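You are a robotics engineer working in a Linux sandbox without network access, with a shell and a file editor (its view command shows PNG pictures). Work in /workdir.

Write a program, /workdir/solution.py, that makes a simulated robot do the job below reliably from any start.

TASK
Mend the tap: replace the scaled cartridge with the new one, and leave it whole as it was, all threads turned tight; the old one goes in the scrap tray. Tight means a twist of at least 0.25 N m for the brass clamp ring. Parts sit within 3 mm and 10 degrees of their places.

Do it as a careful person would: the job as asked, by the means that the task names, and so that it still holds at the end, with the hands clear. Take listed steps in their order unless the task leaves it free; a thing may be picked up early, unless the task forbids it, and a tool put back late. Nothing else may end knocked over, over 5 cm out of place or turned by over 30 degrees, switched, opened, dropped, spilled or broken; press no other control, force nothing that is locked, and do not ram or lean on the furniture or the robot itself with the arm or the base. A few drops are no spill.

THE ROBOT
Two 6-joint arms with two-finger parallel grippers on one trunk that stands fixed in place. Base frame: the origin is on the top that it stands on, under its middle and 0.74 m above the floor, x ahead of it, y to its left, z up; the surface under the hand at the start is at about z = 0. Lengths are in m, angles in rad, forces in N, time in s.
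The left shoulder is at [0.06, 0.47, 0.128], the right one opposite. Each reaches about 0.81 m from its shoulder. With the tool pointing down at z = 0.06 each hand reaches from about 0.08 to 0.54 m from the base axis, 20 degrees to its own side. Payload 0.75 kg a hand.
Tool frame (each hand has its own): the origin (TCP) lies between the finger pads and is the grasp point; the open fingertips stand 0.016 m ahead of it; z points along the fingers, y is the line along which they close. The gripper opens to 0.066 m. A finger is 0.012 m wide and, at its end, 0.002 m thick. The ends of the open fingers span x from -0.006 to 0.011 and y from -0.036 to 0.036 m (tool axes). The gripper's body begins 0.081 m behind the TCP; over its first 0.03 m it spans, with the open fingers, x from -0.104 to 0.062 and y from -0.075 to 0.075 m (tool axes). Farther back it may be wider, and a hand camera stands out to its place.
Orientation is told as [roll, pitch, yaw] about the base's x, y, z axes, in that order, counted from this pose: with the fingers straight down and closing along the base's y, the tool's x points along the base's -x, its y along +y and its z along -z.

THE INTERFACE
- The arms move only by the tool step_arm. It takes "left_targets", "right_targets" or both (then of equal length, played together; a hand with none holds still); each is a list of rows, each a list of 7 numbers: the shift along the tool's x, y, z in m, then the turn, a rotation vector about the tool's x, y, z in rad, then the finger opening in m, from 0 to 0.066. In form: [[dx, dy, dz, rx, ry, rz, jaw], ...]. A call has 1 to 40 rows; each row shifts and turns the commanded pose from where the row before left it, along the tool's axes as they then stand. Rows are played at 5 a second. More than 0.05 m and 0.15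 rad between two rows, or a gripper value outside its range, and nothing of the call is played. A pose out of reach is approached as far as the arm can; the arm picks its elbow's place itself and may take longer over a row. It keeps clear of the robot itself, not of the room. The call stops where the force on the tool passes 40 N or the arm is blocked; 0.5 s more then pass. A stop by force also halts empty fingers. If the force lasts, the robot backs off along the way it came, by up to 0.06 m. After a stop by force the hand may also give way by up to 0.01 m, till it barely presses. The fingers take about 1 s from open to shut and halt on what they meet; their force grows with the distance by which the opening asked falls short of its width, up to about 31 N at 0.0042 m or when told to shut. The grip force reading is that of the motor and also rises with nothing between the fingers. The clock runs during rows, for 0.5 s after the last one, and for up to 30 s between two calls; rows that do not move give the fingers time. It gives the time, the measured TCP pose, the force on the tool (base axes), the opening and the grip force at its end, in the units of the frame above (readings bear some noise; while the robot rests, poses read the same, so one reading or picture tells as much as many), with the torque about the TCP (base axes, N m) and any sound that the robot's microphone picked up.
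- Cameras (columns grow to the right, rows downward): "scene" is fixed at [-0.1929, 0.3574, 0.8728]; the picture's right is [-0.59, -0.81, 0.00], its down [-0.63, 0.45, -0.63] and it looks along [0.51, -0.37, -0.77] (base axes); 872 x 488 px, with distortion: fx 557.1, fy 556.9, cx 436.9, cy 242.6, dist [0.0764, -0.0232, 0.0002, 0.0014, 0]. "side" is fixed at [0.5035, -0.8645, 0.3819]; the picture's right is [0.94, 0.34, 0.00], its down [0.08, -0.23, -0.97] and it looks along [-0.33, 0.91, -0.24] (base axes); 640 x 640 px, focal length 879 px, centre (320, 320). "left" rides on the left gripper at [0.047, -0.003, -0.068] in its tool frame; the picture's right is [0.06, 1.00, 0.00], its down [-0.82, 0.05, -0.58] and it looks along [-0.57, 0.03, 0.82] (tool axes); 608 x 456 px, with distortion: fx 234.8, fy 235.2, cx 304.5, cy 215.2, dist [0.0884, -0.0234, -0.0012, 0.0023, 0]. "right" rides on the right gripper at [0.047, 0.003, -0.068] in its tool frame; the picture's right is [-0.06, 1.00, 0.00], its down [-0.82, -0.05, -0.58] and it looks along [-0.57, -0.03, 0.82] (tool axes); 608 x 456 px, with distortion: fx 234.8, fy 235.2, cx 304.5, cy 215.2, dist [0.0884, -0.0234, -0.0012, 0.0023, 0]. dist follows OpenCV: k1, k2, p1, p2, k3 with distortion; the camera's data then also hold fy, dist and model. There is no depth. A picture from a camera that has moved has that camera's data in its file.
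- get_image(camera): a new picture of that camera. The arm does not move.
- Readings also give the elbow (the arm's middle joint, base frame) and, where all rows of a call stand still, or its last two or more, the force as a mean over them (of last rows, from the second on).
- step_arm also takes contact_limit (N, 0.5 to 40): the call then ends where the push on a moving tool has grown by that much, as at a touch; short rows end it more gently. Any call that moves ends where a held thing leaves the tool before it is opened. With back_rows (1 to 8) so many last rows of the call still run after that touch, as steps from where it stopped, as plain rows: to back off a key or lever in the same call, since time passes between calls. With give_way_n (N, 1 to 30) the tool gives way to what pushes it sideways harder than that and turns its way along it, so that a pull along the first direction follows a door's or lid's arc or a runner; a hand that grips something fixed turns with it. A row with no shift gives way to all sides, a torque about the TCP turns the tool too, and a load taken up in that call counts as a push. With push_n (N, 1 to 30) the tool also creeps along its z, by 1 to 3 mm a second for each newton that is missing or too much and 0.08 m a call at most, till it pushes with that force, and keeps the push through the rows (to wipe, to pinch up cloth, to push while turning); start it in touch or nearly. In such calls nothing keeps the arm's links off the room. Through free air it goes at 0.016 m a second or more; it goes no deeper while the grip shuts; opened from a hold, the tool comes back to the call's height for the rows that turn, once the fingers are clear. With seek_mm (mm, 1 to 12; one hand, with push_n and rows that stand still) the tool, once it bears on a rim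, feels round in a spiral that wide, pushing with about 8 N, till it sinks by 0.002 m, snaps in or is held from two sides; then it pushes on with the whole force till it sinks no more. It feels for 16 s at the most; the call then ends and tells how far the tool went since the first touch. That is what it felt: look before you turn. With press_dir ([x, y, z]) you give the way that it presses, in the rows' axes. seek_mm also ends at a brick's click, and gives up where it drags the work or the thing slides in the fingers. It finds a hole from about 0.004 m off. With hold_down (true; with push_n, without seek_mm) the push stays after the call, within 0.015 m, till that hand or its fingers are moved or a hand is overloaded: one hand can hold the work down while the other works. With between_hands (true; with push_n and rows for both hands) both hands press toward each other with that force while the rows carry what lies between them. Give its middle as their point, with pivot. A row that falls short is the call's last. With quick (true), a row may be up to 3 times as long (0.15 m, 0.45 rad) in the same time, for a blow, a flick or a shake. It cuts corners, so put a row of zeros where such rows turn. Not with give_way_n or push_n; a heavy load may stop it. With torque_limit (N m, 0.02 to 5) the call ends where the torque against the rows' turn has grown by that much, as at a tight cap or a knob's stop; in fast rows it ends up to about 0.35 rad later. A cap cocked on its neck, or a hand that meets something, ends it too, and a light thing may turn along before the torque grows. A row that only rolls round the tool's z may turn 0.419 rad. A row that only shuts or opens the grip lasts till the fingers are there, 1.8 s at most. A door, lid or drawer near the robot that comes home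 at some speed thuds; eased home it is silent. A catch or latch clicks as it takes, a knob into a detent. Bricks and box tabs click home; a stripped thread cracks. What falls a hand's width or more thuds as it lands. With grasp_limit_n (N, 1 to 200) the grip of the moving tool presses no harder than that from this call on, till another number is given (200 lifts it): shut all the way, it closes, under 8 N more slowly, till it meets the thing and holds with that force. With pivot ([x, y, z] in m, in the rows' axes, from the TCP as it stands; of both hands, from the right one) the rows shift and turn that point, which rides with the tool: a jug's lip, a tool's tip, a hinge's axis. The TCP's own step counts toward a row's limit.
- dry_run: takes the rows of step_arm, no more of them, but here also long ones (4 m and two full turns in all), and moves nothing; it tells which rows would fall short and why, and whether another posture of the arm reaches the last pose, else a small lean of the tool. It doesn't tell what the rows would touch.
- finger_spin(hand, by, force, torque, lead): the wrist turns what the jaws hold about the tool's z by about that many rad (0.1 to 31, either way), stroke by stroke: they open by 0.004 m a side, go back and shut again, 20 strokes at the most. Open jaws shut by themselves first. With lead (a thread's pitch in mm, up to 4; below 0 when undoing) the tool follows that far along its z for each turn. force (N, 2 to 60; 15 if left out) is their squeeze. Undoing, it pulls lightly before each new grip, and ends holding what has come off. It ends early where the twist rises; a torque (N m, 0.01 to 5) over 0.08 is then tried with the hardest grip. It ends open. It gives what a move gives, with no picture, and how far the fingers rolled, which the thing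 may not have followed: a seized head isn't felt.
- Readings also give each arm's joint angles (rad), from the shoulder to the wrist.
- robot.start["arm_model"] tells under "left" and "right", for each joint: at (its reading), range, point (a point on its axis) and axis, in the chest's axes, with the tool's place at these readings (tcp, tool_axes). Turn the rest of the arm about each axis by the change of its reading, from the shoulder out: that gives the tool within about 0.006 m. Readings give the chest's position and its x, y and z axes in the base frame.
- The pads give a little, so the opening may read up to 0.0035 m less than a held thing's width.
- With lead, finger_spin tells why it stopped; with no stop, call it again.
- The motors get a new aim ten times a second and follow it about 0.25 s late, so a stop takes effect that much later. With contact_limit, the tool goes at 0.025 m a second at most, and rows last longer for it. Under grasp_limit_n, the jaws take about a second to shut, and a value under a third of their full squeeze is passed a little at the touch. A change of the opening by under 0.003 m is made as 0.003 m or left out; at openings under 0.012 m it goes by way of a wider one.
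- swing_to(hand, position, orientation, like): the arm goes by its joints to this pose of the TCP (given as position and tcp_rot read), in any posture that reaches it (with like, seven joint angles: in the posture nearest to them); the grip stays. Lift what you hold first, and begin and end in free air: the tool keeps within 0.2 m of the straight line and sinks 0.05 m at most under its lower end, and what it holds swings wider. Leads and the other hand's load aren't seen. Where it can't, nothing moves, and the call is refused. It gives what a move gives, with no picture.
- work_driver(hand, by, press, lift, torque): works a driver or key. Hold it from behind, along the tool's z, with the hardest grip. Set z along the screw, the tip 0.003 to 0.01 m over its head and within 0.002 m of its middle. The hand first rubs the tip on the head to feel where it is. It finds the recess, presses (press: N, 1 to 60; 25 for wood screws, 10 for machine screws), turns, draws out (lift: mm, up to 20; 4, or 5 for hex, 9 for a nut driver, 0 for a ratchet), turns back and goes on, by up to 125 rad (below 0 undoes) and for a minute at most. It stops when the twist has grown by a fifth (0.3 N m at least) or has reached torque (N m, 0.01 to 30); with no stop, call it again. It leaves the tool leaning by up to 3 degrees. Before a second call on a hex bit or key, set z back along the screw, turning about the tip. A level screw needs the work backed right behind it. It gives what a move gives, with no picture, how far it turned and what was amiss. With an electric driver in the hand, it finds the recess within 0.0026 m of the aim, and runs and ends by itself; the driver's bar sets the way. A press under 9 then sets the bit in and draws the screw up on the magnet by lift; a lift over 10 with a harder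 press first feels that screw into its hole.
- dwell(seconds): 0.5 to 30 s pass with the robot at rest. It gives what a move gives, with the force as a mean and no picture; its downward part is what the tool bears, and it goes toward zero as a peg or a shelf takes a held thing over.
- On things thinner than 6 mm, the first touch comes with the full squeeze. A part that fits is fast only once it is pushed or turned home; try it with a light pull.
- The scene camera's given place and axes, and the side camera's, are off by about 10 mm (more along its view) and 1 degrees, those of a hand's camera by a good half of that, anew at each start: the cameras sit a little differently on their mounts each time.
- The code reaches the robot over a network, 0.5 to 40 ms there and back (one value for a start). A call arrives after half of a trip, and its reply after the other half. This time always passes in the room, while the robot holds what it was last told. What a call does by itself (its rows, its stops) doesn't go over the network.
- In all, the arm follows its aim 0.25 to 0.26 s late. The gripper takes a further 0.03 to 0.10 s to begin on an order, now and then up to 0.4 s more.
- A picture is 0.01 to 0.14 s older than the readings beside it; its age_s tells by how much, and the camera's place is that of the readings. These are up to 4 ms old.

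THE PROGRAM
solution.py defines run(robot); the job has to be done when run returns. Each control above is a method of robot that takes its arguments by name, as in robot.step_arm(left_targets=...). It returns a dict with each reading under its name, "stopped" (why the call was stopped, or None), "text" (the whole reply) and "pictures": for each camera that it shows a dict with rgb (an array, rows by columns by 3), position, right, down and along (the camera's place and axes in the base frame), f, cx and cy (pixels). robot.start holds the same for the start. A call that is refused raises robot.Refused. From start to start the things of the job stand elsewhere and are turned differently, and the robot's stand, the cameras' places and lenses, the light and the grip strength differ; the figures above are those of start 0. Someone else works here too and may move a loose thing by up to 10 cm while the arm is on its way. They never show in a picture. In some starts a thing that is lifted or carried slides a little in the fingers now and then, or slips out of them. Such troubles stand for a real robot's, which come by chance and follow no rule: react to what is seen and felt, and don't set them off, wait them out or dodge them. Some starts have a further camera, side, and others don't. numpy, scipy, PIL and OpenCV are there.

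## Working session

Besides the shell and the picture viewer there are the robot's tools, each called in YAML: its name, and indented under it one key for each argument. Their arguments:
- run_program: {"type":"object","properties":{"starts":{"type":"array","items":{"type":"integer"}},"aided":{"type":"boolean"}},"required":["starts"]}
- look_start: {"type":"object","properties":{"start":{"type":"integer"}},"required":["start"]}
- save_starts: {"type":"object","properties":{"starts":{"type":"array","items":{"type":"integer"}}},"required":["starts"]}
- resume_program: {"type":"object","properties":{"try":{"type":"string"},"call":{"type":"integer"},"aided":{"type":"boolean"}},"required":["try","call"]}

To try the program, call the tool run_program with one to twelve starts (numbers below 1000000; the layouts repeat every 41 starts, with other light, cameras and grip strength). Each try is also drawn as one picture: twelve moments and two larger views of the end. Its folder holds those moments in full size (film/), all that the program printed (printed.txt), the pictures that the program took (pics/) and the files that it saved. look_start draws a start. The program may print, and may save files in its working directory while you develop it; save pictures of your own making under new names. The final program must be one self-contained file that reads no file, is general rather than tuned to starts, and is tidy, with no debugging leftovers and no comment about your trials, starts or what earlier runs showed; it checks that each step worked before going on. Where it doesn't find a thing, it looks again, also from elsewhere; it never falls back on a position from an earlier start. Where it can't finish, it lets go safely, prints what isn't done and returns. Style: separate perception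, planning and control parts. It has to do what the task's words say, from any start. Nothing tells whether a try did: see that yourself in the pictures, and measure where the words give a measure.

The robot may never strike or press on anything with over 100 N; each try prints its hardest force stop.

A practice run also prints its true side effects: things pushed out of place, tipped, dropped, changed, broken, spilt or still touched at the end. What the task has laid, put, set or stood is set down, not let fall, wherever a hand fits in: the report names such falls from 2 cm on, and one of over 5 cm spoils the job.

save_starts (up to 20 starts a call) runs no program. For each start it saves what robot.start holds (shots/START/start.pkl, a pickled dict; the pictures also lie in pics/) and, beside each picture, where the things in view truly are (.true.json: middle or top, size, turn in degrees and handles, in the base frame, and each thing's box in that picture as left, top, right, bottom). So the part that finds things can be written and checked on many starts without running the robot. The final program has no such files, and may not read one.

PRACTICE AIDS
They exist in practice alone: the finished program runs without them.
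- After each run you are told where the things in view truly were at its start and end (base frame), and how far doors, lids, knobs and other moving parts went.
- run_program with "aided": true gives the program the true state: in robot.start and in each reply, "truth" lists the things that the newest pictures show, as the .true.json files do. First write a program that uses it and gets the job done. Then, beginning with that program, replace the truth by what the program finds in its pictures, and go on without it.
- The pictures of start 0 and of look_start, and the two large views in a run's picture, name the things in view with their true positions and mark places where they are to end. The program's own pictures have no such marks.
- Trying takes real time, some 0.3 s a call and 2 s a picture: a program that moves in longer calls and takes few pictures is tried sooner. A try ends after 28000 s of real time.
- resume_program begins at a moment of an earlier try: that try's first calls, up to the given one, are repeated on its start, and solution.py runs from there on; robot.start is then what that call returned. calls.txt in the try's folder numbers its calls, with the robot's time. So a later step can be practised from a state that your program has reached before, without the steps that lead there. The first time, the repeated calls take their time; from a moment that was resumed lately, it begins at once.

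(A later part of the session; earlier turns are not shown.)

```bash
cd /workdir && cat src/1_geometry.py src/2_shapes.py
```

```text
"""Mend a mixer tap: swap its scaled cartridge for the new one and put it together again.

The file has five parts: geometry, the shapes of the things, perception, planning and control.
The job at the end strings them together. Poses are 4 x 4 matrices in the base frame.
"""
from collections import namedtuple
from contextlib import suppress
from functools import cache
from itertools import product

import cv2
import numpy as np
from scipy.spatial import ConvexHull
from scipy.spatial.transform import Rotation

MM = 0.001
DEG = np.pi / 180
X, Y, Z = np.eye(3)


class Trouble(Exception):
    """A step did not come off."""


# ---------------------------------------------------------------------------------------------
# Geometry
# ---------------------------------------------------------------------------------------------

def rotation(vector):
    return cv2.Rodrigues(np.asarray(vector, float))[0]


def rotation_vector(matrix):
    return Rotation.from_matrix(matrix).as_rotvec()


def frame(position=(0, 0, 0), axes=np.eye(3)):
    pose = np.eye(4)
    pose[:3, :3], pose[:3, 3] = axes, position
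    return pose


def frame_of_axes(position, axes):
    """The pose with these roughly orthogonal x, y and z axes."""
    u, _, v = np.linalg.svd(np.transpose(axes))
    return frame(position, u @ v)


def inverse(pose):
    return frame(-pose[:3, :3].T @ pose[:3, 3], pose[:3, :3].T)


def transform(pose, points):
    return points @ pose[:3, :3].T + pose[:3, 3]


def motion(twist):
    """The pose for a shift and a rotation vector, given as six numbers."""
    return frame(twist[:3], rotation(twist[3:]))


def twist_of(pose):
    return np.r_[pose[:3, 3], rotation_vector(pose[:3, :3])]


def turn(vector, point=(0, 0, 0)):
    """The rotation about an axis through a point."""
    axes = rotation(vector)
    return frame(point - axes @ point, axes)


def raised(pose, height):
    return frame(height * Z) @ pose


def between(start, end, share):
    swing = rotation_vector(start[:3, :3].T @ end[:3, :3])
    return frame(start[:3, 3] + share * (end[:3, 3] - start[:3, 3]),
                 start[:3, :3] @ rotation(share * swing))


def upright(position, yaw=0.0):
    return frame(position, rotation(yaw * Z))


def yaw_of(pose):
    return np.arctan2(pose[1, 0] - pose[0, 1], pose[0, 0] + pose[1, 1])


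def lean_of(pose):
    """The angle between the pose's z axis and straight up."""
    return np.arccos(np.clip(pose[2, 2], -1, 1))


def wrapped(angle):
    return (angle + np.pi) % (2 * np.pi) - np.pi


def dot(first, second):
    return np.einsum('...i,...i', first, second)


def norm(vectors):
    return np.sqrt(dot(vectors, vectors))


def unit(vectors):
    return vectors / np.maximum(norm(vectors), 1e-12)[..., None]


def jacobian(function, size):
    """The value of a function at zero and its derivative there."""
    value = function(np.zeros(size))
    return value, np.stack([(function(step) - value) / 1e-6 for step in np.eye(size) * 1e-6], -1)


HAND_DOWN = frame(axes=np.diag([-1.0, 1.0, -1.0]))


class Kinematics:
    """A waist, two links in a vertical plane and a wrist whose three axes meet."""

    def __init__(self, model, chest):
        self.used = [i for i, axis in enumerate(model['axis']) if norm(axis) > 0.5]
        self.points = transform(chest, np.array(model['point'])[self.used])
        self.axes = unit(np.array(model['axis'])[self.used] @ chest[:3, :3].T)
        self.limits = np.array(model['range'])[self.used]
        self.tool = chest @ frame_of_axes(model['tcp'], model['tool_axes'])
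        self.rest = np.array(model['at'])[self.used]
        straight = np.r_[self.rest[:3], 0, 0, 0]
        self.tool, self.points, self.axes = self.chain(straight)
        self.rest = straight
        self.shoulder = self.points[1]
        self.wrist_in_tool = transform(inverse(self.tool), self.points[4])
        self.links = norm(self.points[[2, 4]] - self.points[[1, 2]])
        across = unit(np.cross(Z, self.points[4] - self.shoulder))
        self.senses = np.sign([self.axes[0] @ Z, -self.axes[1] @ across, -self.axes[2] @ across])
        self.rest_angles = self._arm_angles(self.points[4])
        self.wrist_frame = frame_of_axes(
            (0, 0, 0), [self.axes[3], self.axes[4], np.cross(self.axes[3], self.axes[4])])[:3, :3]
        self.roll_sense = np.sign(self.axes[3] @ self.axes[5])

    def chain(self, joints):
        """The tool's pose, and a point and the direction of each joint's axis."""
        pose, points, axes = np.eye(4), [], []
        for point, axis, angle in zip(self.points, self.axes, joints - self.rest):
            points.append(transform(pose, point))
            axes.append(pose[:3, :3] @ axis)
            pose = pose @ turn(axis * angle, point)
        return pose @ self.tool, np.array(points), np.array(axes)

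    def forward(self, joints):
        return self.chain(joints)[0]

    def levers(self, joints):
        """How the tool's position changes with each joint, one row a joint."""
        pose, points, axes = self.chain(joints)
        return np.cross(axes, pose[:3, 3] - points)

    def _arm_angles(self, wrist):
        offset = wrist - self.shoulder
        upper, fore = self.links
        span = min(norm(offset), upper + fore)
        at_shoulder = np.arccos(np.clip((upper**2 + span**2 - fore**2) / (2 * upper * span), -1, 1))
        at_elbow = np.arccos(np.clip((upper**2 + fore**2 - span**2) / (2 * upper * fore), -1, 1))
        rise = np.arctan2(offset[2], norm(offset[:2]))
        return self.senses * [np.arctan2(offset[1], offset[0]), rise + at_shoulder, at_elbow]

    def inverse(self, pose):
        """Joint angles for the pose with the elbow up; beyond reach, the elbow is straight."""
        arm = self.rest[:3] + self._arm_angles(transform(pose, self.wrist_in_tool)) - self.rest_angles
        arm[0] = wrapped(arm[0])
        carried = np.eye(3)
        for axis, angle in zip(self.axes, arm - self.rest[:3]):
            carried = carried @ rotation(axis * angle)
        m = self.wrist_frame.T @ carried.T @ pose[:3, :3] @ self.tool[:3, :3].T @ self.wrist_frame
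        return np.r_[arm, np.arctan2(m[1, 0], -m[2, 0]), np.arccos(np.clip(m[0, 0], -1, 1)),
                     self.roll_sense * np.arctan2(m[0, 1], m[0, 2])]


# ---------------------------------------------------------------------------------------------
# Shapes: each thing is a few convex solids whose edges can be looked for in a picture
# ---------------------------------------------------------------------------------------------

# How a solid's colour differs from its surroundings, in red, green and blue.
ANY = np.zeros(3)
DARK = -np.ones(3) / np.sqrt(3)
BLUE = np.array([-1.0, 0.0, 1.0]) / np.sqrt(2)
BRASS = np.array([1.0, 1.0, -2.0]) / np.sqrt(6)
RED = np.array([2.0, -1.0, -1.0]) / np.sqrt(6)

Outline = namedtuple('Outline', 'points normals tints depths')


class Solid:
    """A convex solid. One that is not traced only hides what lies behind it."""

    def __init__(self, vertices, tint=ANY, creases=False, traced=True):
        self.vertices, self.tint, self.creases, self.traced = np.array(vertices, float), tint, creases, traced
        hull = ConvexHull(self.vertices)
        self.triangles = self.vertices[hull.simplices]
        self.planes = np.unique(hull.equations.round(7), axis=0)
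        face, corner = np.nonzero(hull.neighbors > np.arange(len(hull.neighbors))[:, None])
        faces = hull.equations[np.c_[face, hull.neighbors[face, corner]]]
        ends = self.triangles[face[:, None], (corner[:, None] + [1, 2]) % 3]
        bend = dot(faces[:, 0, :3], faces[:, 1, :3])
        real = bend < 1 - 1e-7
        self.faces, self.ends, self.sharp = faces[real], ends[real], creases & (bend[real] < 0.92)
        self.depth = np.sort(np.ptp(self.vertices, axis=0))[1] / 2

    def outline(self, eye):
        """Evenly spread points on the silhouette and the creases, as seen from the eye."""
        facing = self.faces[..., :3] @ eye + self.faces[..., 3] > 0
        rim = facing[:, 0] != facing[:, 1]
        edges = np.flatnonzero(rim | (facing[:, 0] & self.sharp))
        rays = unit(self.ends[edges] - eye)
        run = np.r_[0, np.cumsum(norm(rays[:, 0] - rays[:, 1]))]
        count = int(np.clip(run[-1] / 0.02, 10, 130))
        place = np.interp((np.arange(count) + 0.5) / count * run[-1], run, np.arange(len(run)))
        edge = edges[place.astype(int)]
        start, step = self.ends[edge, 0], self.ends[edge, 1] - self.ends[edge, 0]
        points = start + step * (place % 1)[:, None]
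        normals = unit(np.cross(step, points - eye))
        normals *= np.sign(np.sum(normals * (points - self.vertices.mean(0)), 1))[:, None]
        return Outline(points, normals, np.outer(rim[edge], self.tint), np.full(count, self.depth))

    def hides(self, points, eye):
        near = points + 1.5 * MM * unit(eye - points)
        here = near @ self.planes[:, :3].T + self.planes[:, 3] - 0.3 * MM
        there = self.planes[:, :3] @ eye + self.planes[:, 3] - 0.3 * MM
        crossing = here / np.where(here == there, 1e-9, here - there)
        enter = np.where(here > 0, np.where(there > 0, 2, crossing), 0).max(1)
        leave = np.where((here <= 0) & (there > 0), crossing, 1).min(1)
        return enter < leave


def outline_of(shape, eye):
    """The edge points of a list of solids that the eye can see."""
    pieces = {index: solid.outline(eye) for index, solid in enumerate(shape) if solid.traced}
    owners = np.repeat(list(pieces), [len(piece.points) for piece in pieces.values()])
    outline = Outline(*map(np.concatenate, zip(*pieces.values())))
    hidden = np.any([solid.hides(outline.points, eye) & (owners != index) for index, solid in enumerate(shape)], 0)
    return Outline(*(field[~hidden] for field in outline))


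def turned(profile, centre=(0, 0), **style):
    """A solid of revolution; the profile lists radius and height in mm."""
    angles = np.arange(40) * np.pi / 20
    return Solid([(MM * (centre[0] + r * np.cos(a)), MM * (centre[1] + r * np.sin(a)), MM * z)
                  for r, z in profile for a in angles], **style)


def disc(radius, height, **style):
    return turned([(radius, height - 0.1), (radius, height)], **style)


def block(xs, ys, zs, **style):
    """A box; the bounds are in mm."""
    return Solid(MM * np.array(list(product(xs, ys, zs))), **style)


def placed(shape, pose, traced=True):
    return [Solid(transform(pose, solid.vertices), solid.tint, solid.creases, solid.traced and traced)
            for solid in shape]


def skin_of(shape, spacing=6 * MM):
    """Points all over the surface of a list of solids."""
    points = []
    for triangle in np.vstack([solid.triangles for solid in shape]):
        count = int(norm(triangle - triangle[[1, 2, 0]]).max() / spacing) + 1
        a, b = np.triu_indices(count + 1)
        points.append(np.c_[a, b - a, count - b] / count @ triangle)
    points = np.vstack(points)
    spread = np.unique(np.round(points / spacing), axis=0, return_index=True)[1]
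    return np.vstack([points[spread], *(solid.vertices for solid in shape)])


class Thing:
    """A thing that lies flat on the table, and where it is believed to be.

    Its first solid is its main body. It is sure from being seen close by till it is missed.
    """
    rests = [np.eye(4)]                           # the ways in which it can lie on the table
    leeway = (10, 10, 1), (0.3, 0.3, 15)          # how far it may be from one of them, in mm and degrees

    def __init__(self, name, shape, tint, bulk=None):
        self.name, self.shape, self.tint, self.skin = name, shape, tint, skin_of(bulk or shape)
        self.middle = (shape[0].vertices.min(0) + shape[0].vertices.max(0)) / 2
        self.radius = shape[0].vertices[:, 1].max()
        self.pose, self.sure = None, False

    @property
    def centre(self):
        return transform(self.pose, self.middle)


class Part(Thing):
    """A part of the tap, with a round body; its frame lies in the middle of its underside.

    Given in mm are its seat's height, how far it slides on before it is home, and the heights at
    which the fingers pinch it, on the table and on the tap. A keyed part fits one way round only.
    """
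    leeway = (8, 8, 5), (7, 7, 15)

    def __init__(self, name, shape, tint, seat, entry, holds, keyed, tilts):
        super().__init__(name, shape, tint)
        self.seat, self.entry, self.holds, self.keyed = frame(seat * MM * Z), entry * MM, np.multiply(holds, MM), keyed
        self.rests = [self.resting(turn(np.multiply(tilt, DEG))) for tilt in tilts]

    def resting(self, attitude):
        """The pose in this attitude on the table, with its middle over the origin."""
        return frame(-np.r_[transform(attitude, self.middle)[:2], transform(attitude, self.skin)[:, 2].min()]) @ attitude


# The tap's frame lies on the table under its axis; the slot is at +x and the spout at -y.
PLATE = block((-80, 80), (-75, 75), (4, 12), tint=DARK)
TAP_BODY = [turned([(30.5, 12), (30.5, 98)], traced=False), block((-20, 20), (-118, 0), (38, 73), traced=False)]
NECK = [turned([(22.5, 98), (22.5, 110)], creases=True), disc(18, 110.1)]

DOTS = [disc(2.5, 24.5, centre=(-6, 0), tint=RED), disc(2.5, 24.5, centre=(6, 0), tint=BLUE)]
DOT_SPACING = 12 * MM
LEVER = [turned([(21, 0), (21, 20), (18.3, 23.1)], creases=True), *DOTS,
         Solid(MM * np.array([(side * x, y, z) for x, z in ((8.5, 15), (10.5, 17), (10.5, 22.5), (8.5, 24.5))
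                              for side in (-1, 1) for y in (-100, -19)]))]
DOME = [turned([(28.8, 0)] + [(16.8 + 12 * np.cos(a), 28 + 10 * np.sin(a)) for a in np.arange(0, 91, 15) * DEG]),
        disc(28.8, 29), disc(14.4, 38.1), disc(26, 0)]
RING = [turned([(25, 0), (25, 24)], creases=True), disc(11.7, 24.1), disc(21, 0)]
BOARD = [block((-60, 60), (-60, 60), (0, 8), tint=BRASS)]
TRAY = [block((-75, 75), (-60, 60), (0, 35), tint=RED)]
TRAY_FLOOR = 4 * MM
TRAY_WALLS = [*(block((side * 71, side * 75), (-60, 60), (0, 35)) for side in (-1, 1)),
              *(block((-75, 75), (side * 56, side * 60), (0, 35)) for side in (-1, 1))]


def cartridge(tint):
    """Body, collar, square stem and the lug that goes into the tap's slot."""
    return [turned([(17.5, 0), (17.5, 37.8)], tint=tint, creases=True),
            turned([(11.5, 37.8), (11.5, 49)], creases=True),
            block((-4.25, 4.25), (-4.25, 4.25), (49, 67.8), tint=BRASS, creases=True),
            block((17, 20.5), (-4, 4), (19, 36), tint=tint, creases=True)]


DOTS_ON_TAP = 162.5 * MM * Z
WHOLE_TAP = [PLATE, *TAP_BODY, turned([(30, 98), (30, 136)], traced=False),
             turned([(22, 136), (22, 162)], traced=False),
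             block((-15, 15), (-102, 0), (151, 162), traced=False), *placed(DOTS, frame(138 * MM * Z))]

# One finger's silhouette in the tool frame, counted from its gripping face: a point far up the
# back, the two corners of the tip, and a point far up the face.
FINGER = MM * np.array([[15.6, 17.3, -19.6], [8.9, 0.2, 16.1], [-1.0, -0.2, 14.9], [-25.1, 6.6, -49.8]])
OPEN = 66 * MM
PINCH = MM * np.array([2, 0, 8])                  # where the pads hold best


@cache
def hand_skin(opening):
    """Points on the fingers, the gripper's body, the camera and the wrist, in the tool frame."""
    fingers = [Solid(MM * np.array([(x, side * (opening / MM / 2 + y), z)
                                    for xs, ys, z in (((-4, 10), (0, 3), 16), ((-15, 17), (0, 18), -20),
                                                      ((-30, 28), (0, 32), -55), ((-30, 28), (0, 32), -81))
                                    for x in xs for y in ys])) for side in (-1, 1)]
    body = Solid(MM * np.array([(x, side * y, z) for x, y in ((-104, 30), (-40, 75), (40, 75), (62, 30))
                                for side in (-1, 1) for z in (-81, -140)]))
    camera, wrist = block((35, 62), (-22, 22), (-81, -62)), block((-40, 40), (-40, 40), (-240, -140))
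    return np.vstack([skin_of(fingers, 7 * MM), skin_of([body, camera, wrist], 14 * MM)])


class Bench:
    """The things of the job and what is known of them."""

    def __init__(self):
        self.tap = Thing('tap', [PLATE, *TAP_BODY, *NECK], DARK)
        self.tray = Thing('scrap tray', TRAY, RED, bulk=TRAY_WALLS)
        self.board = Thing('board', BOARD, BRASS)
        standing, lying, inverted = (0, 0, 0), (90, 0, 0), (180, 0, 0)
        self.lever = Part('lever', LEVER, ANY, 138, 12, (12, 12), True, [(10.5, 0, 0), (0, 90, 0), (0, -90, 0), inverted])
        self.dome = Part('dome', DOME, ANY, 98, 26, (16, 16), False, [standing, lying, inverted])
        self.ring = Part('clamp ring', RING, BRASS, 101, 12, (13, 13), False, [standing, lying, inverted])
        self.old = Part('scaled cartridge', cartridge(ANY), ANY, 84, 26, (22, 37), True, [standing, lying])
        self.new = Part('new cartridge', cartridge(BLUE), BLUE, 84, 26, (22, 37), True, [standing, lying])
        self.parts = [self.new, self.old, self.ring, self.dome, self.lever]
        self.things = [self.tap, self.tray, self.board, *self.parts]
        self.clear = None                         # the cells of the table that hold nothing unknown

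    def on_tap(self, part):
        """Whether the part sits on the tap's axis, home or not."""
        return part.pose is not None and part.centre[2] > 0.09 and norm((part.centre - self.tap.centre)[:2]) < 0.015

    def place_tap(self, pose, riders):
        for part in riders:
            part.pose = pose @ inverse(self.tap.pose) @ part.pose
        self.tap.pose, self.tap.sure = pose, True
```

```bash
cd /workdir && cat src/3_perception.py
```

```text
# ---------------------------------------------------------------------------------------------
# Perception
# ---------------------------------------------------------------------------------------------

Fit = namedtuple('Fit', 'pose score count information')
Prior = namedtuple('Prior', 'pivot spread')   # standard deviations of a twist in the pivot's frame


def prior(pivot, shifts, turns):
    """A prior with its shifts given in mm and its turns in degrees."""
    return Prior(pivot, np.r_[np.multiply(shifts, MM), np.multiply(turns, DEG)])


def sample(image, pixels):
    """The image's values at an array of pixels that has two or three dimensions."""
    grid = np.float32(pixels).reshape(len(pixels), -1, 2)
    values = cv2.remap(image, grid, None, cv2.INTER_LINEAR, borderMode=cv2.BORDER_REPLICATE)
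    return values.reshape(pixels.shape[:-1] + image.shape[2:])


def finger_points(opening, side):
    return (FINGER + opening / 2 * Y) * [1, side, 1]


class Picture:
    """A hand camera's picture, in colours that make the table a neutral 1."""

    def __init__(self, data, pose, table_colour):
        self.pose = pose
        self.focal = np.array([data['f'], data.get('fy', data['f'])])
        self.centre = np.array([data['cx'], data['cy']])
        self.lens = np.array(data.get('dist', np.zeros(5)), float)
        self.colours = cv2.GaussianBlur(np.float32(data['rgb']) / np.float32(table_colour), (0, 0), 0.6)
        self.free = np.zeros(self.colours.shape[:2], np.uint8)
        self.free[3:-3, 3:-3] = 1

    @property
    def eye(self):
        return self.pose[:3, 3]

    def project(self, points):
        x, y, z = np.moveaxis(transform(inverse(self.pose), points), -1, 0)
        z = np.maximum(z, 0.3 * np.hypot(x, y) + 1e-6)
        x, y = x / z, y / z
        r = np.minimum(x * x + y * y, 3.2)
        k1, k2, p1, p2, k3 = self.lens
        gain = 1 + r * (k1 + r * (k2 + r * k3))
        return self.centre + self.focal * np.stack([x * gain + 2 * p1 * x * y + p2 * (r + 2 * x * x),
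                                                    y * gain + 2 * p2 * x * y + p1 * (r + 2 * y * y)], -1)

    def on_level(self, pixels, height):
        """Where the rays through these pixels meet a level plane."""
        matrix = np.array([[self.focal[0], 0, self.centre[0]], [0, self.focal[1], self.centre[1]], [0, 0, 1]])
        plane = cv2.undistortPointsIter(np.reshape(np.float64(pixels), (-1, 1, 2)), matrix, self.lens,
                                        None, None, (3, 30, 1e-9))[:, 0]
        rays = np.c_[plane, np.ones(len(plane))] @ self.pose[:3, :3].T
        return self.eye + rays * ((height - self.eye[2]) / np.minimum(rays[:, 2], -1e-3))[:, None]

    def shows(self, pixels):
        return sample(self.free, pixels) > 0

    def _blank(self, polygon, margin):
        polygon = np.int32(np.round(polygon))
        cv2.fillPoly(self.free, [polygon], 0)
        cv2.polylines(self.free, [polygon], True, 0, 2 * margin + 1)

    def blank_fingers(self, tool, opening):
        for side in (-1, 1):
            back, tip, toe, face = self.project(transform(tool, finger_points(opening, side)))
            base = tip + 0.7 * (back - tip) + (0, -12 if opening < 0.03 else 0)
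            self._blank([tip + 9 * (back - tip), tip, toe, toe + 4 * (face - toe),
                         self.centre + (side * 2000, 2000)], 3)
            if opening < 0.05:
                self._blank([base, base + (side * 600, 0), base + (side * 600, 600)], 3)

    def blank_shape(self, shape, pose, margin=3):
        for solid in shape:
            pixels = self.project(transform(pose, solid.vertices))
            self._blank(cv2.convexHull(np.float32(pixels))[:, 0], margin)

    def contrast(self, inner, outer, tints):
        """How well the step in colour between two pixels fits an edge with this tint."""
        step = sample(self.colours, inner) - sample(self.colours, outer)
        return np.where(tints.any(-1), dot(step, np.float32(tints)), 0.7 * norm(step))

    def edges_near(self, pixels, normals, tints, reach):
        """The offset of the best edge along each normal, and its contrast."""
        offsets = np.arange(-reach - 0.5, reach + 0.6, 0.5)
        line = pixels[:, None] + normals[:, None] * offsets[:, None]
        along, half = (normals[:, ::-1] * [1, -1])[:, None], 0.8 * normals[:, None]
        strength = np.mean([self.contrast(line + k * along - half, line + k * along + half, tints[:, None])
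                            for k in (-1, 0, 1)], 0)
        before, here, after = strength[:, :-2], strength[:, 1:-1], strength[:, 2:]
        peaks = np.where((here >= before) & (here > after), here, 0)
        best = np.arange(len(pixels)), np.argmax(np.sqrt(peaks.clip(0)) * (1 - 0.6 * (offsets[1:-1] / reach)**2), 1)
        shift = 0.25 * (before - after) / np.minimum(before - 2 * here + after, -1e-9)
        return offsets[1:-1][best[1]] + shift[best].clip(-0.5, 0.5), peaks[best]


class Matcher:
    """Fits a shape to pictures, starting from a guess of its pose."""

    def __init__(self, pictures, shape, guess, belief, tracer=outline_of):
        self.pictures, self.shape, self.guess, self.belief, self.tracer = pictures, shape, guess, belief, tracer
        self.in_pivot = inverse(belief.pivot) @ guess

    def pose(self, twist):
        return self.belief.pivot @ motion(twist) @ self.in_pivot

    def outlines(self, twist):
        """For each picture, the outline in the pivot's frame."""
        for picture in self.pictures:
            outline = self.tracer(self.shape, transform(inverse(self.pose(twist)), picture.eye))
            yield picture, outline._replace(points=transform(self.in_pivot, outline.points),
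                                            normals=outline.normals @ self.in_pivot[:3, :3].T)

    def pixels(self, picture, points, twist):
        return picture.project(transform(self.belief.pivot @ motion(twist), points))

    def doubt(self, twists):
        return 0.004 * np.sum((twists / self.belief.spread)**2, -1)

    def scores(self, around, steps, band):
        """How well each step from a twist fits, judged across a band along the edges."""
        total, count, expected = 0, 0, 0
        for picture, outline in self.outlines(around):
            every = slice(None, None, max(1, len(outline.points) // 60))
            across = outline.normals * np.minimum(band, outline.depths)[:, None]
            points = np.array([outline.points - across, outline.points + across])[:, every]
            pixels, slopes = jacobian(lambda step: self.pixels(picture, points, around + step), 6)
            inner, outer = [(np.float32(steps) @ np.float32(slope.reshape(-1, 6).T)).reshape(len(steps), -1, 2)
                            + np.float32(start) for start, slope in zip(pixels, slopes)]
            shown = picture.shows(inner) & picture.shows(outer)
            total += np.sum(shown * np.tanh(4 * picture.contrast(inner, outer, outline.tints[every])), 1)
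            count += shown.sum(1)
            expected += points.shape[1]
        return total / (count + 0.25 * expected + 1) - self.doubt(around + steps)

    def promise(self):
        """A quick, rough score."""
        steps = np.random.default_rng(0).normal(size=(200, 6)) * self.belief.spread
        return self.scores(np.zeros(6), steps, 5 * MM).max()

    def search(self, widest, keep):
        """Promising twists, found by sampling ever closer round the best so far."""
        random = np.random.default_rng(0)
        points = np.vstack([outline.points for _, outline in self.outlines(np.zeros(6))])
        effect = np.r_[1, 1, 1, [np.sqrt(np.mean(norm(np.cross(axis, points))**2)) for axis in np.eye(3)]]
        finest = 1.2 * min(norm(p.eye - self.guess[:3, 3]) / p.focal[0] for p in self.pictures)
        spread, twists = self.belief.spread, np.zeros((1, 6))
        band = np.clip(0.6 * np.max(spread * effect), finest, widest)
        while True:
            count = int(np.clip(6 * np.prod(1 + 1.5 * spread * effect / band), 100, 12000 // len(twists)))
            steps = np.r_[np.zeros((1, 6)), random.normal(size=(count, 6))] * spread
            scores = np.concatenate([self.scores(around, steps, band) for around in twists])
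            tried = (twists[:, None] + steps).reshape(-1, 6)[np.argsort(-scores)[:300]]
            twists = tried[:0]
            while len(tried) and len(twists) < keep:
                twists = np.r_[twists, tried[:1]]
                tried = tried[norm((tried - tried[0]) * effect) > band]
            if band <= finest:
                return twists
            spread = np.minimum(self.belief.spread, 0.7 * band / effect)
            band = max(band / 2, finest)

    def refine(self, twist):
        """Pulls the outline onto the nearest edges."""
        stiffness = np.diag(self.belief.spread**-2.0)
        for reach in (4, 3, 2, 2):
            matches = []
            for picture, outline in self.outlines(twist):
                pixels = self.pixels(picture, outline.points, twist)
                normals = unit(self.pixels(picture, outline.points + 0.1 * MM * outline.normals, twist) - pixels)
                shown = picture.shows(pixels)
                if shown.any():
                    points, pixels, normals = outline.points[shown], pixels[shown], normals[shown]
                    offsets, strength = picture.edges_near(pixels, normals, outline.tints[shown], reach)
                    matches.append((picture, points, pixels + offsets[:, None] * normals, normals, strength))
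            if not matches:
                return Fit(self.guess, 0.0, 0, 0 * stiffness)
            trust = np.tanh(np.concatenate([match[4] for match in matches]) / 0.12)
            for scale in (0.6 * reach, 0.4 * reach, 0.3 * reach):
                misses, slopes = jacobian(lambda step: np.concatenate([
                    np.sum((self.pixels(picture, points, twist + step) - targets) * normals, 1)
                    for picture, points, targets, normals, _ in matches]), 6)
                weights = trust / (1 + (misses / scale)**2)**2
                information = slopes.T @ (slopes * weights[:, None])
                twist = twist - np.linalg.solve(information + stiffness,
                                                slopes.T @ (weights * misses) + stiffness @ twist)
        score = np.sum(trust * np.exp(-(misses / 0.9)**2)) / (len(trust) + 5)
        return Fit(self.pose(twist), score - self.doubt(twist), len(trust), information)

    def fit(self, widest=6 * MM, keep=4):
        """The best fit; its score runs from about 0 to 1."""
        return best_of(map(self.refine, self.search(widest, keep)))


def best_of(fits):
    return max(fits, key=lambda fit: fit.score, default=Fit(np.eye(4), 0.0, 0, np.zeros((6, 6))))


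def finger_outline(opening, eye):
    points, normals = [], []
    for side in (-1, 1):
        corners = finger_points(opening, side)
        for start, end, shares in ((1, 0, np.linspace(0.08, 1, 22)), (1, 2, np.linspace(0.25, 0.75, 6)),
                                   (2, 3, np.linspace(0.05, 1, 26))):
            step = corners[end] - corners[start]
            points.append(corners[start] + np.outer(shares, step))
            normal = unit(np.cross(step, points[-1] - eye))
            normals.append(normal * np.sign(normal @ (corners[start] - corners.mean(0)))[:, None])
    count = sum(map(len, points))
    return Outline(np.vstack(points), np.vstack(normals), np.tile(DARK, (count, 1)), np.full(count, 5 * MM))


def find_mount(shots, nominal, table_colour):
    """The camera's true pose in the tool frame, from the open fingers' silhouette."""
    backlit = dict(shots[0], rgb=np.percentile([shot['rgb'] for shot in shots], 70, axis=0))
    fit = Matcher([Picture(backlit, nominal, table_colour)], OPEN, np.eye(4),
                  prior(nominal, (6, 6, 6), (0.5, 0.5, 0.5)), finger_outline).fit(3 * MM, keep=6)
    return inverse(fit.pose) @ nominal, fit.score


def find_table_colour(shots):
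    """The commonest light, greyish colour in the part of the pictures beyond the fingertips."""
    pixels = np.float32([shot['rgb'][:len(shot['rgb']) // 3:3, ::3] for shot in shots]).reshape(-1, 3)
    pixels = pixels[(pixels.min(1) > 60) & (pixels.max(1) < 252)]
    hues = np.log(pixels[:, [0, 2]] / pixels[:, [1]])
    centre = np.median(hues, 0)
    for reach in (0.15, 0.1, 0.06, 0.04):
        alike = norm(hues - centre) < reach
        centre = np.median(hues[alike], 0) if alike.any() else centre
    return np.median(pixels[alike] if alike.any() else pixels, 0)


def spots(picture, tint, count=25):
    """The pixels and strengths of small spots of a colour."""
    channel = picture.colours @ np.float32(tint)
    blobs = np.max([cv2.GaussianBlur(channel, (0, 0), size) - cv2.GaussianBlur(channel, (0, 0), 2.2 * size)
                    for size in (1.4, 2.8)], 0)
    rows, columns = np.nonzero((blobs == cv2.dilate(blobs, np.ones((7, 7)))) & (blobs > 0.012) & (picture.free > 0))
    best = np.argsort(-blobs[rows, columns])[:count]
    return np.c_[columns, rows][best], blobs[rows, columns][best]


def dot_pairs(picture, height, count=3):
    """Level poses at which the lever's red and blue dot may lie, the likeliest first."""
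    (reds, red_strength), (blues, blue_strength) = spots(picture, RED), spots(picture, BLUE)
    if not len(reds) or not len(blues):
        return []
    reds, blues = picture.on_level(reds, height)[:, None], picture.on_level(blues, height)[None]
    merit = np.minimum.outer(red_strength, blue_strength) * np.exp(-((norm(reds - blues) - DOT_SPACING) / (4 * MM))**2)
    best = np.unravel_index(np.argsort(-merit, axis=None)[:count], merit.shape)
    return [upright(middle, np.arctan2(span[1], span[0]))
            for middle, span, value in zip((reds + blues)[best] / 2, (blues - reds)[best], merit[best]) if value > 0.008]


def sight_tap(picture):
    """The whole tap in a picture whose pose may be off by some degrees."""
    return best_of(Matcher([picture], WHOLE_TAP, dots @ frame(-DOTS_ON_TAP), prior(dots, (4, 4, 6), (3, 3, 6))).fit(8 * MM)
                   for dots in dot_pairs(picture, DOTS_ON_TAP[2]))


Sighting = namedtuple('Sighting', 'joints tap_in_camera weight')


def sighting(joints, picture, fit):
    """A fit of the whole tap as a measurement of the pose of its dots in the camera's frame."""
    dots = inverse(picture.pose) @ fit.pose @ frame(DOTS_ON_TAP)
    scatter = np.linalg.inv(3 * fit.information + np.eye(6)) + np.diag(np.repeat([0.3 * MM, 0.08 * DEG], 3)**2)
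    return Sighting(joints, dots, np.linalg.cholesky(np.linalg.inv(scatter)).T)


def calibrate(kinematics, mount, sightings, tap):
    """The joints' offsets, the camera's mount and the tap's pose that explain the sightings."""
    spread = np.r_[np.multiply((1.5, 0.4, 0.4, 3, 3, 3, 0.4, 0.4, 0.3), DEG), 0.4 * MM, 0.4 * MM, 0.4 * MM, 1, 1, 1]

    def unpack(state):
        return (state[:6], frame(state[9:12]) @ turn(state[6:9], FINGER[1, 2] * Z) @ mount,
                tap @ upright((*state[12:14], 0), state[14]))

    def misses(state):
        offsets, camera, stand = unpack(state)
        dots = stand @ frame(DOTS_ON_TAP)
        return np.concatenate([
            seen.weight @ twist_of(inverse(kinematics.forward(seen.joints + offsets) @ camera @ seen.tap_in_camera) @ dots)
            for seen in sightings])

    state = np.zeros(len(spread))
    for scale in (1e4, 300, 100, 30, 10, 6, 6):
        miss, slopes = jacobian(lambda step: misses(state + step), len(state))
        errors = np.sum(miss.reshape(-1, 6)**2, 1)
        weights = np.repeat(1 / (1 + errors / scale), 6)
        state -= np.linalg.solve(slopes.T @ (slopes * weights[:, None]) + np.diag(spread**-2),
                                 slopes.T @ (weights * miss) + state / spread**2)
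    return (*unpack(state), np.sum(errors < 25))


def align(kinematics, taps):
    """The waists' offsets at which both arms see the tap in one place, and how far it stays apart."""
    def turned_taps(angles):
        return [turn(arm.axes[0] * angle, arm.points[0]) @ tap for arm, angle, tap in zip(kinematics, angles, taps)]

    def misses(angles):
        first, second = turned_taps(angles)
        return np.r_[twist_of(inverse(first) @ second)[[0, 1, 5]] / (MM, MM, 0.4 * DEG), angles / (1.5 * DEG)]

    miss, slopes = jacobian(misses, 2)
    angles = -np.linalg.lstsq(slopes, miss, rcond=None)[0]
    return angles, turned_taps(angles), norm(misses(angles))


# The table as a grid of cells.
CELL = 4 * MM
CORNER = np.array([-0.2, -0.8])
GRID = np.dstack(np.meshgrid(CORNER[0] + CELL * np.arange(250), CORNER[1] + CELL * np.arange(400), 0, indexing='ij')).squeeze()


def cells_of(points):
    return tuple(np.clip(np.int32((points[..., axis] - CORNER[axis]) / CELL + 0.5), 0, GRID.shape[axis] - 1)
                 for axis in (0, 1))


def widened(grid, distance):
    size = 2 * round(distance / CELL) + 1
    return cv2.dilate(np.float32(grid), cv2.getStructuringElement(cv2.MORPH_ELLIPSE, (size, size)))


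def depth_in(region):
    """For each cell, how far it lies inside the region."""
    return CELL * cv2.distanceTransform(np.uint8(region), cv2.DIST_L2, 5)


def mosaic(pictures, measure, height=0.0):
    """For each cell at this height, the sum of a measure over the pictures that show it, and their count."""
    total, count, points = 0, 0, GRID + height * Z
    for picture in pictures:
        pixels = picture.project(points)
        shown = picture.shows(pixels) & (norm((points - picture.eye)[..., :2]) < 1.3 * picture.eye[2])
        total, count = total + shown * sample(np.float32(measure(picture)), pixels), count + shown
    return total, count


def smooth(picture):
    grey = cv2.GaussianBlur(np.log(picture.colours.mean(-1) + 0.1), (0, 0), 0.8)
    return cv2.erode(np.uint8(np.hypot(cv2.Sobel(grey, -1, 1, 0), cv2.Sobel(grey, -1, 0, 1)) < 0.28), None) > 0


def like_table(picture):
    grey = np.maximum(picture.colours.mean(-1), 0.05)
    return smooth(picture) & (grey > 0.45) & (cv2.blur(norm(picture.colours / grey[..., None] - 1), (5, 5)) < 0.11)


def clear_table(pictures, things):
    """The cells that are bare table or are taken up by one of these things."""
    votes, count = mosaic(pictures, like_table)
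    clear = (votes >= 1.5) & (votes >= 0.6 * count)
    for thing in things:
        footprint, points = np.zeros(clear.shape, np.uint8), transform(thing.pose, thing.skin)
        cv2.fillConvexPoly(footprint, cv2.convexHull(np.column_stack(cells_of(points)[::-1])), 1)
        clear |= widened(footprint, 0.012 + 0.25 * points[:, 2].max()) > 0
    _, labels, stats, _ = cv2.connectedComponentsWithStats(np.uint8(depth_in(clear) > 0.015))
    return widened(labels == 1 + np.argmax(stats[1:, cv2.CC_STAT_AREA]), 0.016) > 0


def likely_places(pictures, thing, region, count):
    """Places in the region where the pictures show a patch of the thing's size and colour."""
    def likeness(picture):
        return (picture.colours - 1) @ np.float32(thing.tint) if thing.tint.any() else ~smooth(picture)

    total, views = map(np.float32, mosaic(pictures, likeness, thing.middle[2]))
    inner, outer = (cv2.GaussianBlur(total, (0, 0), size) / (cv2.GaussianBlur(views, (0, 0), size) + 0.2)
                    for size in np.multiply((0.6, 1.5), thing.radius / CELL))
    patch = inner - outer
    peaks = region & (patch == widened(patch, 0.7 * thing.radius))
    return GRID[peaks][np.argsort(-patch[peaks])[:count]]


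def nearest_showing(pictures, point, count=4):
    showing = [picture for picture in pictures if picture.shows(picture.project(point[None]))[0]]
    return sorted(showing, key=lambda picture: norm(picture.eye - point))[:count]


def rummage(pictures, thing, region, places=4):
    """The best fit of a thing that may lie in any way anywhere in the region."""
    matchers = []
    for place in likely_places(pictures, thing, region, places):
        centre = place + thing.middle[2] * Z
        showing = nearest_showing(pictures, centre)
        matchers += [Matcher(showing, thing.shape, upright(place, heading) @ rest, prior(frame(centre), *thing.leeway))
                     for rest in thing.rests for heading in np.arange(0, 360, 30) * DEG if len(showing) > 1]
    return best_of(matcher.fit(keep=2) for matcher in sorted(matchers, key=Matcher.promise)[-10:])
```

```bash
cd /workdir && cat src/4_planning.py src/5_control.py
```

```text
# ---------------------------------------------------------------------------------------------
# Planning
# ---------------------------------------------------------------------------------------------

ROW_TIME = 0.2
LEAST_BEND = 0.3                                  # of the elbow
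JOINT_MARGIN = 6 * DEG


def in_reach(kinematics, pose, bend=LEAST_BEND):
    joints = kinematics.inverse(pose)
    low, high = kinematics.limits.T
    return joints[2] > bend and np.all((joints > low + JOINT_MARGIN) & (joints < high - JOINT_MARGIN))


def outward(kinematics, point):
    """The level direction from the shoulder to the point."""
    return unit((point - kinematics.shoulder) * [1, 1, 0])


def hand_pose(kinematics, point, lean=0.0, roll=0.0, sideways=0.0, in_tool=(0, 0, 0)):
    """The tool's pose with a point of its own frame at the given point.

    The fingers point down, leaning away from the shoulder and sideways, and the wrist is rolled
    anticlockwise from its middle.
    """
    out = outward(kinematics, point)
    axes = (rotation(np.arctan2(out[1], out[0]) * Z) @ rotation(sideways * X) @ rotation(-lean * Y)
            @ rotation(roll * Z) @ HAND_DOWN[:3, :3])
    return frame(point - axes @ in_tool, axes)


def leaned_into_reach(kinematics, pose, point=None, bend=LEAST_BEND):
    """The pose, leaned outward about a point no more than the arm needs to reach it."""
    point = pose[:3, 3] if point is None else point
    axis = np.cross(outward(kinematics, point), Z)
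    for lean in np.arange(0, 80, 2) * DEG:
        leaned = turn(axis * lean, point) @ pose
        if kinematics.inverse(leaned)[2] > bend:
            return leaned
    raise Trouble('a place is out of reach')


def path_between(kinematics, start, end, speed):
    """Joint angles, row by row, along a straight line; the wrist rolls within its range."""
    first, last = (kinematics.forward(np.r_[joints[:5], 0]) for joints in (start, end))
    step = twist_of(inverse(first) @ last)
    count = int(max(norm(step[:3]) / (speed * ROW_TIME), (norm(step[3:]) + abs(end[5] - start[5])) / 0.11)) + 1
    even = np.arange(1, count + 1) / count
    shares = (even + even**2 * (3 - 2 * even)) / 2
    return [np.r_[kinematics.inverse(between(first, last, share))[:5], start[5] + share * (end[5] - start[5])]
            for share in shares]


def views_of_dots(kinematics, dots):
    """Poses from which the camera sees the lever's dots and the plate, with the wrist well varied."""
    for lean, sideways, roll in DEG * np.array([(0, 0, -120), (20, 0, -60), (10, 20, -20), (0, 0, 20), (10, -20, 60),
                                                (0, 0, 110), (20, 10, 150)]):
        pose = hand_pose(kinematics, dots, lean, roll, sideways, in_tool=MM * np.array([20, 0, 75]))
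        yield leaned_into_reach(kinematics, pose, dots, bend=0.45)


# ---------------------------------------------------------------------------------------------
# Control
# ---------------------------------------------------------------------------------------------

Shot = namedtuple('Shot', 'data reading opening')


class Arm:
    """One arm with its gripper and camera, steered by its true joint angles.

    A joint's true angle is its reading plus an offset. The command has to lead the reading by a
    bias, which bears the weight, and by a trail in the way the joint moves, which overcomes its
    friction. Both are learnt on the go.
    """
    STIFFNESS = np.array([43, 265, 227, 10, 37, 10.4])          # N m per rad
    TRAILS = DEG * np.array([0.13, 1.0, 0.45, 0.12, 0.3, 0.3])

    def __init__(self, robot, side):
        start = robot.start
        self.robot, self.side = robot, side
        self.kinematics = Kinematics(start['arm_model'][side], frame_of_axes(start['chest position'], start['chest axes']))
        self.offsets, self.biases, self.trails = np.zeros(6), np.zeros(6), self.TRAILS
        self.jaw, self.table_colour = OPEN, None
        self._read(start)
        camera = start['pictures'][side]
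        self.mount = inverse(self.read_pose) @ frame_of_axes(
            camera['position'], [camera[key] for key in ('right', 'down', 'along')])
        self._command_anew()

    @property
    def joints(self):
        return self.reading + self.offsets

    @property
    def pose(self):
        return self.kinematics.forward(self.joints)

    def shoot(self):
        return Shot(self.robot.get_image(camera=self.side)['pictures'][self.side], self.reading, self.opening)

    def picture(self, shot):
        tool = self.kinematics.forward(shot.reading + self.offsets)
        picture = Picture(shot.data, tool @ self.mount, self.table_colour)
        picture.blank_fingers(tool, shot.opening)
        return picture

    def look(self):
        return self.picture(self.shoot())

    def _read(self, reply):
        axes = Rotation.from_euler('xyz', reply[self.side + '_tcp_rot']).as_matrix()
        self.read_pose = frame(reply[self.side + '_position'], axes @ HAND_DOWN[:3, :3])
        self.reading = self.kinematics.inverse(self.read_pose)
        self.opening = reply[self.side + '_width']
        return reply

    def _command_anew(self):
        """Makes the commanded pose known again; rows only tell how it changes."""
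        self.command = self.read_pose
        angles = Rotation.from_matrix((self.command @ HAND_DOWN)[:3, :3]).as_euler('xyz')
        with suppress(self.robot.Refused):
            self._read(self.robot.swing_to(hand=self.side, position=self.command[:3, 3].tolist(),
                                           orientation=angles.tolist()))

    def _rows(self, start, poses):
        rows = []
        for pose in poses:
            step = twist_of(inverse(start) @ pose)
            only_rolls = norm(step[[0, 1, 3, 4]]) < 1e-9
            count = int(max(norm(step[:3]) / 0.049, norm(step[3:]) / (0.41 if only_rolls else 0.149))) + 1
            stages = [between(start, pose, k / count) for k in range(count + 1)]
            rows += [[*twist_of(inverse(a) @ b).round(9).tolist(), float(self.jaw)] for a, b in zip(stages, stages[1:])]
            start = pose
        return rows

    def _play(self, poses, **options):
        """Commands these poses, a row each, and tells whether all were played."""
        rows, self.command = self._rows(self.command, poses), poses[-1]
        for first in range(0, len(rows), 40):
            reply = self._read(self.robot.step_arm(**{self.side + '_targets': rows[first:first + 40]}, **options))
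            if reply['stopped'] or 'out of reach' in reply['text']:
                self._command_anew()
                return False
        return True

    def _follow(self, path, force=np.zeros(3), slack=0.25 * MM):
        """Follows a path of true joint angles, pressing with a force on what it meets.

        A joint with no more to do than the slack is left to its friction. Gives the way each
        joint was last driven, or None if the arm was stopped.
        """
        least = slack / np.maximum(norm(self.kinematics.levers(path[-1])), 0.08)
        idle = np.all(np.abs(np.array(path) - self.joints) < least, axis=0)
        here, senses, commands = self.joints, np.zeros(6), []
        for joints in path:
            joints = np.where(idle, self.joints, joints)
            moves = np.abs(joints - here) > 0.2 * least
            senses, here = np.where(moves, np.sign(joints - here), senses), np.where(moves, joints, here)
            load = self.kinematics.levers(joints) @ force / self.STIFFNESS
            commands.append(self.kinematics.forward(joints - self.offsets + self.biases + senses * self.trails + load))
        return senses if self._play(commands + commands[-1:]) else None

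    def move(self, pose, speed=0.15, **options):
        """Goes straight to the pose through free air."""
        senses = self._follow(path_between(self.kinematics, self.joints, self.kinematics.inverse(pose), speed), **options)
        if senses is None:
            raise Trouble(f'the {self.side} arm was stopped on its way')
        surprise = self.kinematics.inverse(self.command) - self.reading - self.biases - senses * self.trails
        surprise = np.clip(surprise * np.abs(senses), -DEG, DEG)
        self.biases = self.biases + 0.5 * surprise
        self.trails = np.clip(self.trails + 0.15 * senses * surprise, 0.3 * self.TRAILS, 2 * self.TRAILS)

    def settle(self, pose, speed=0.1, within=0.6 * MM, tries=6):
        """Goes to the pose through free air and corrects till it is there."""
        for _ in range(tries):
            self.move(pose, speed, slack=0.7 * within)
            miss = twist_of(inverse(pose) @ self.pose) * [1, 1, 0.5, 0.08, 0.08, 0.04]
            if norm(miss[:3]) < within and norm(miss[3:]) < within:
                return

    def press(self, pose, force=np.zeros(3), speed=0.03):
        """Goes toward the pose and ends up pressing with the force, if something is in the way."""
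        self._follow(path_between(self.kinematics, self.joints, self.kinematics.inverse(pose), speed), force)

    def relax(self):
        """Stops pressing and leaves all joints to their friction."""
        self._follow([self.joints])

    def grip(self, opening, **options):
        self.jaw = opening
        self._play([self.command] * 2, **options)

    def roll(self, angle, rise=0.0, step=0.4, **options):
        """Rolls the wrist alone, anticlockwise as seen from behind, while it draws back by the rise."""
        count = int(abs(angle) / step) + 1
        return self._play([self.command @ upright(-rise * share * Z, -angle * share)
                           for share in np.arange(1, count + 1) / count], **options)
```

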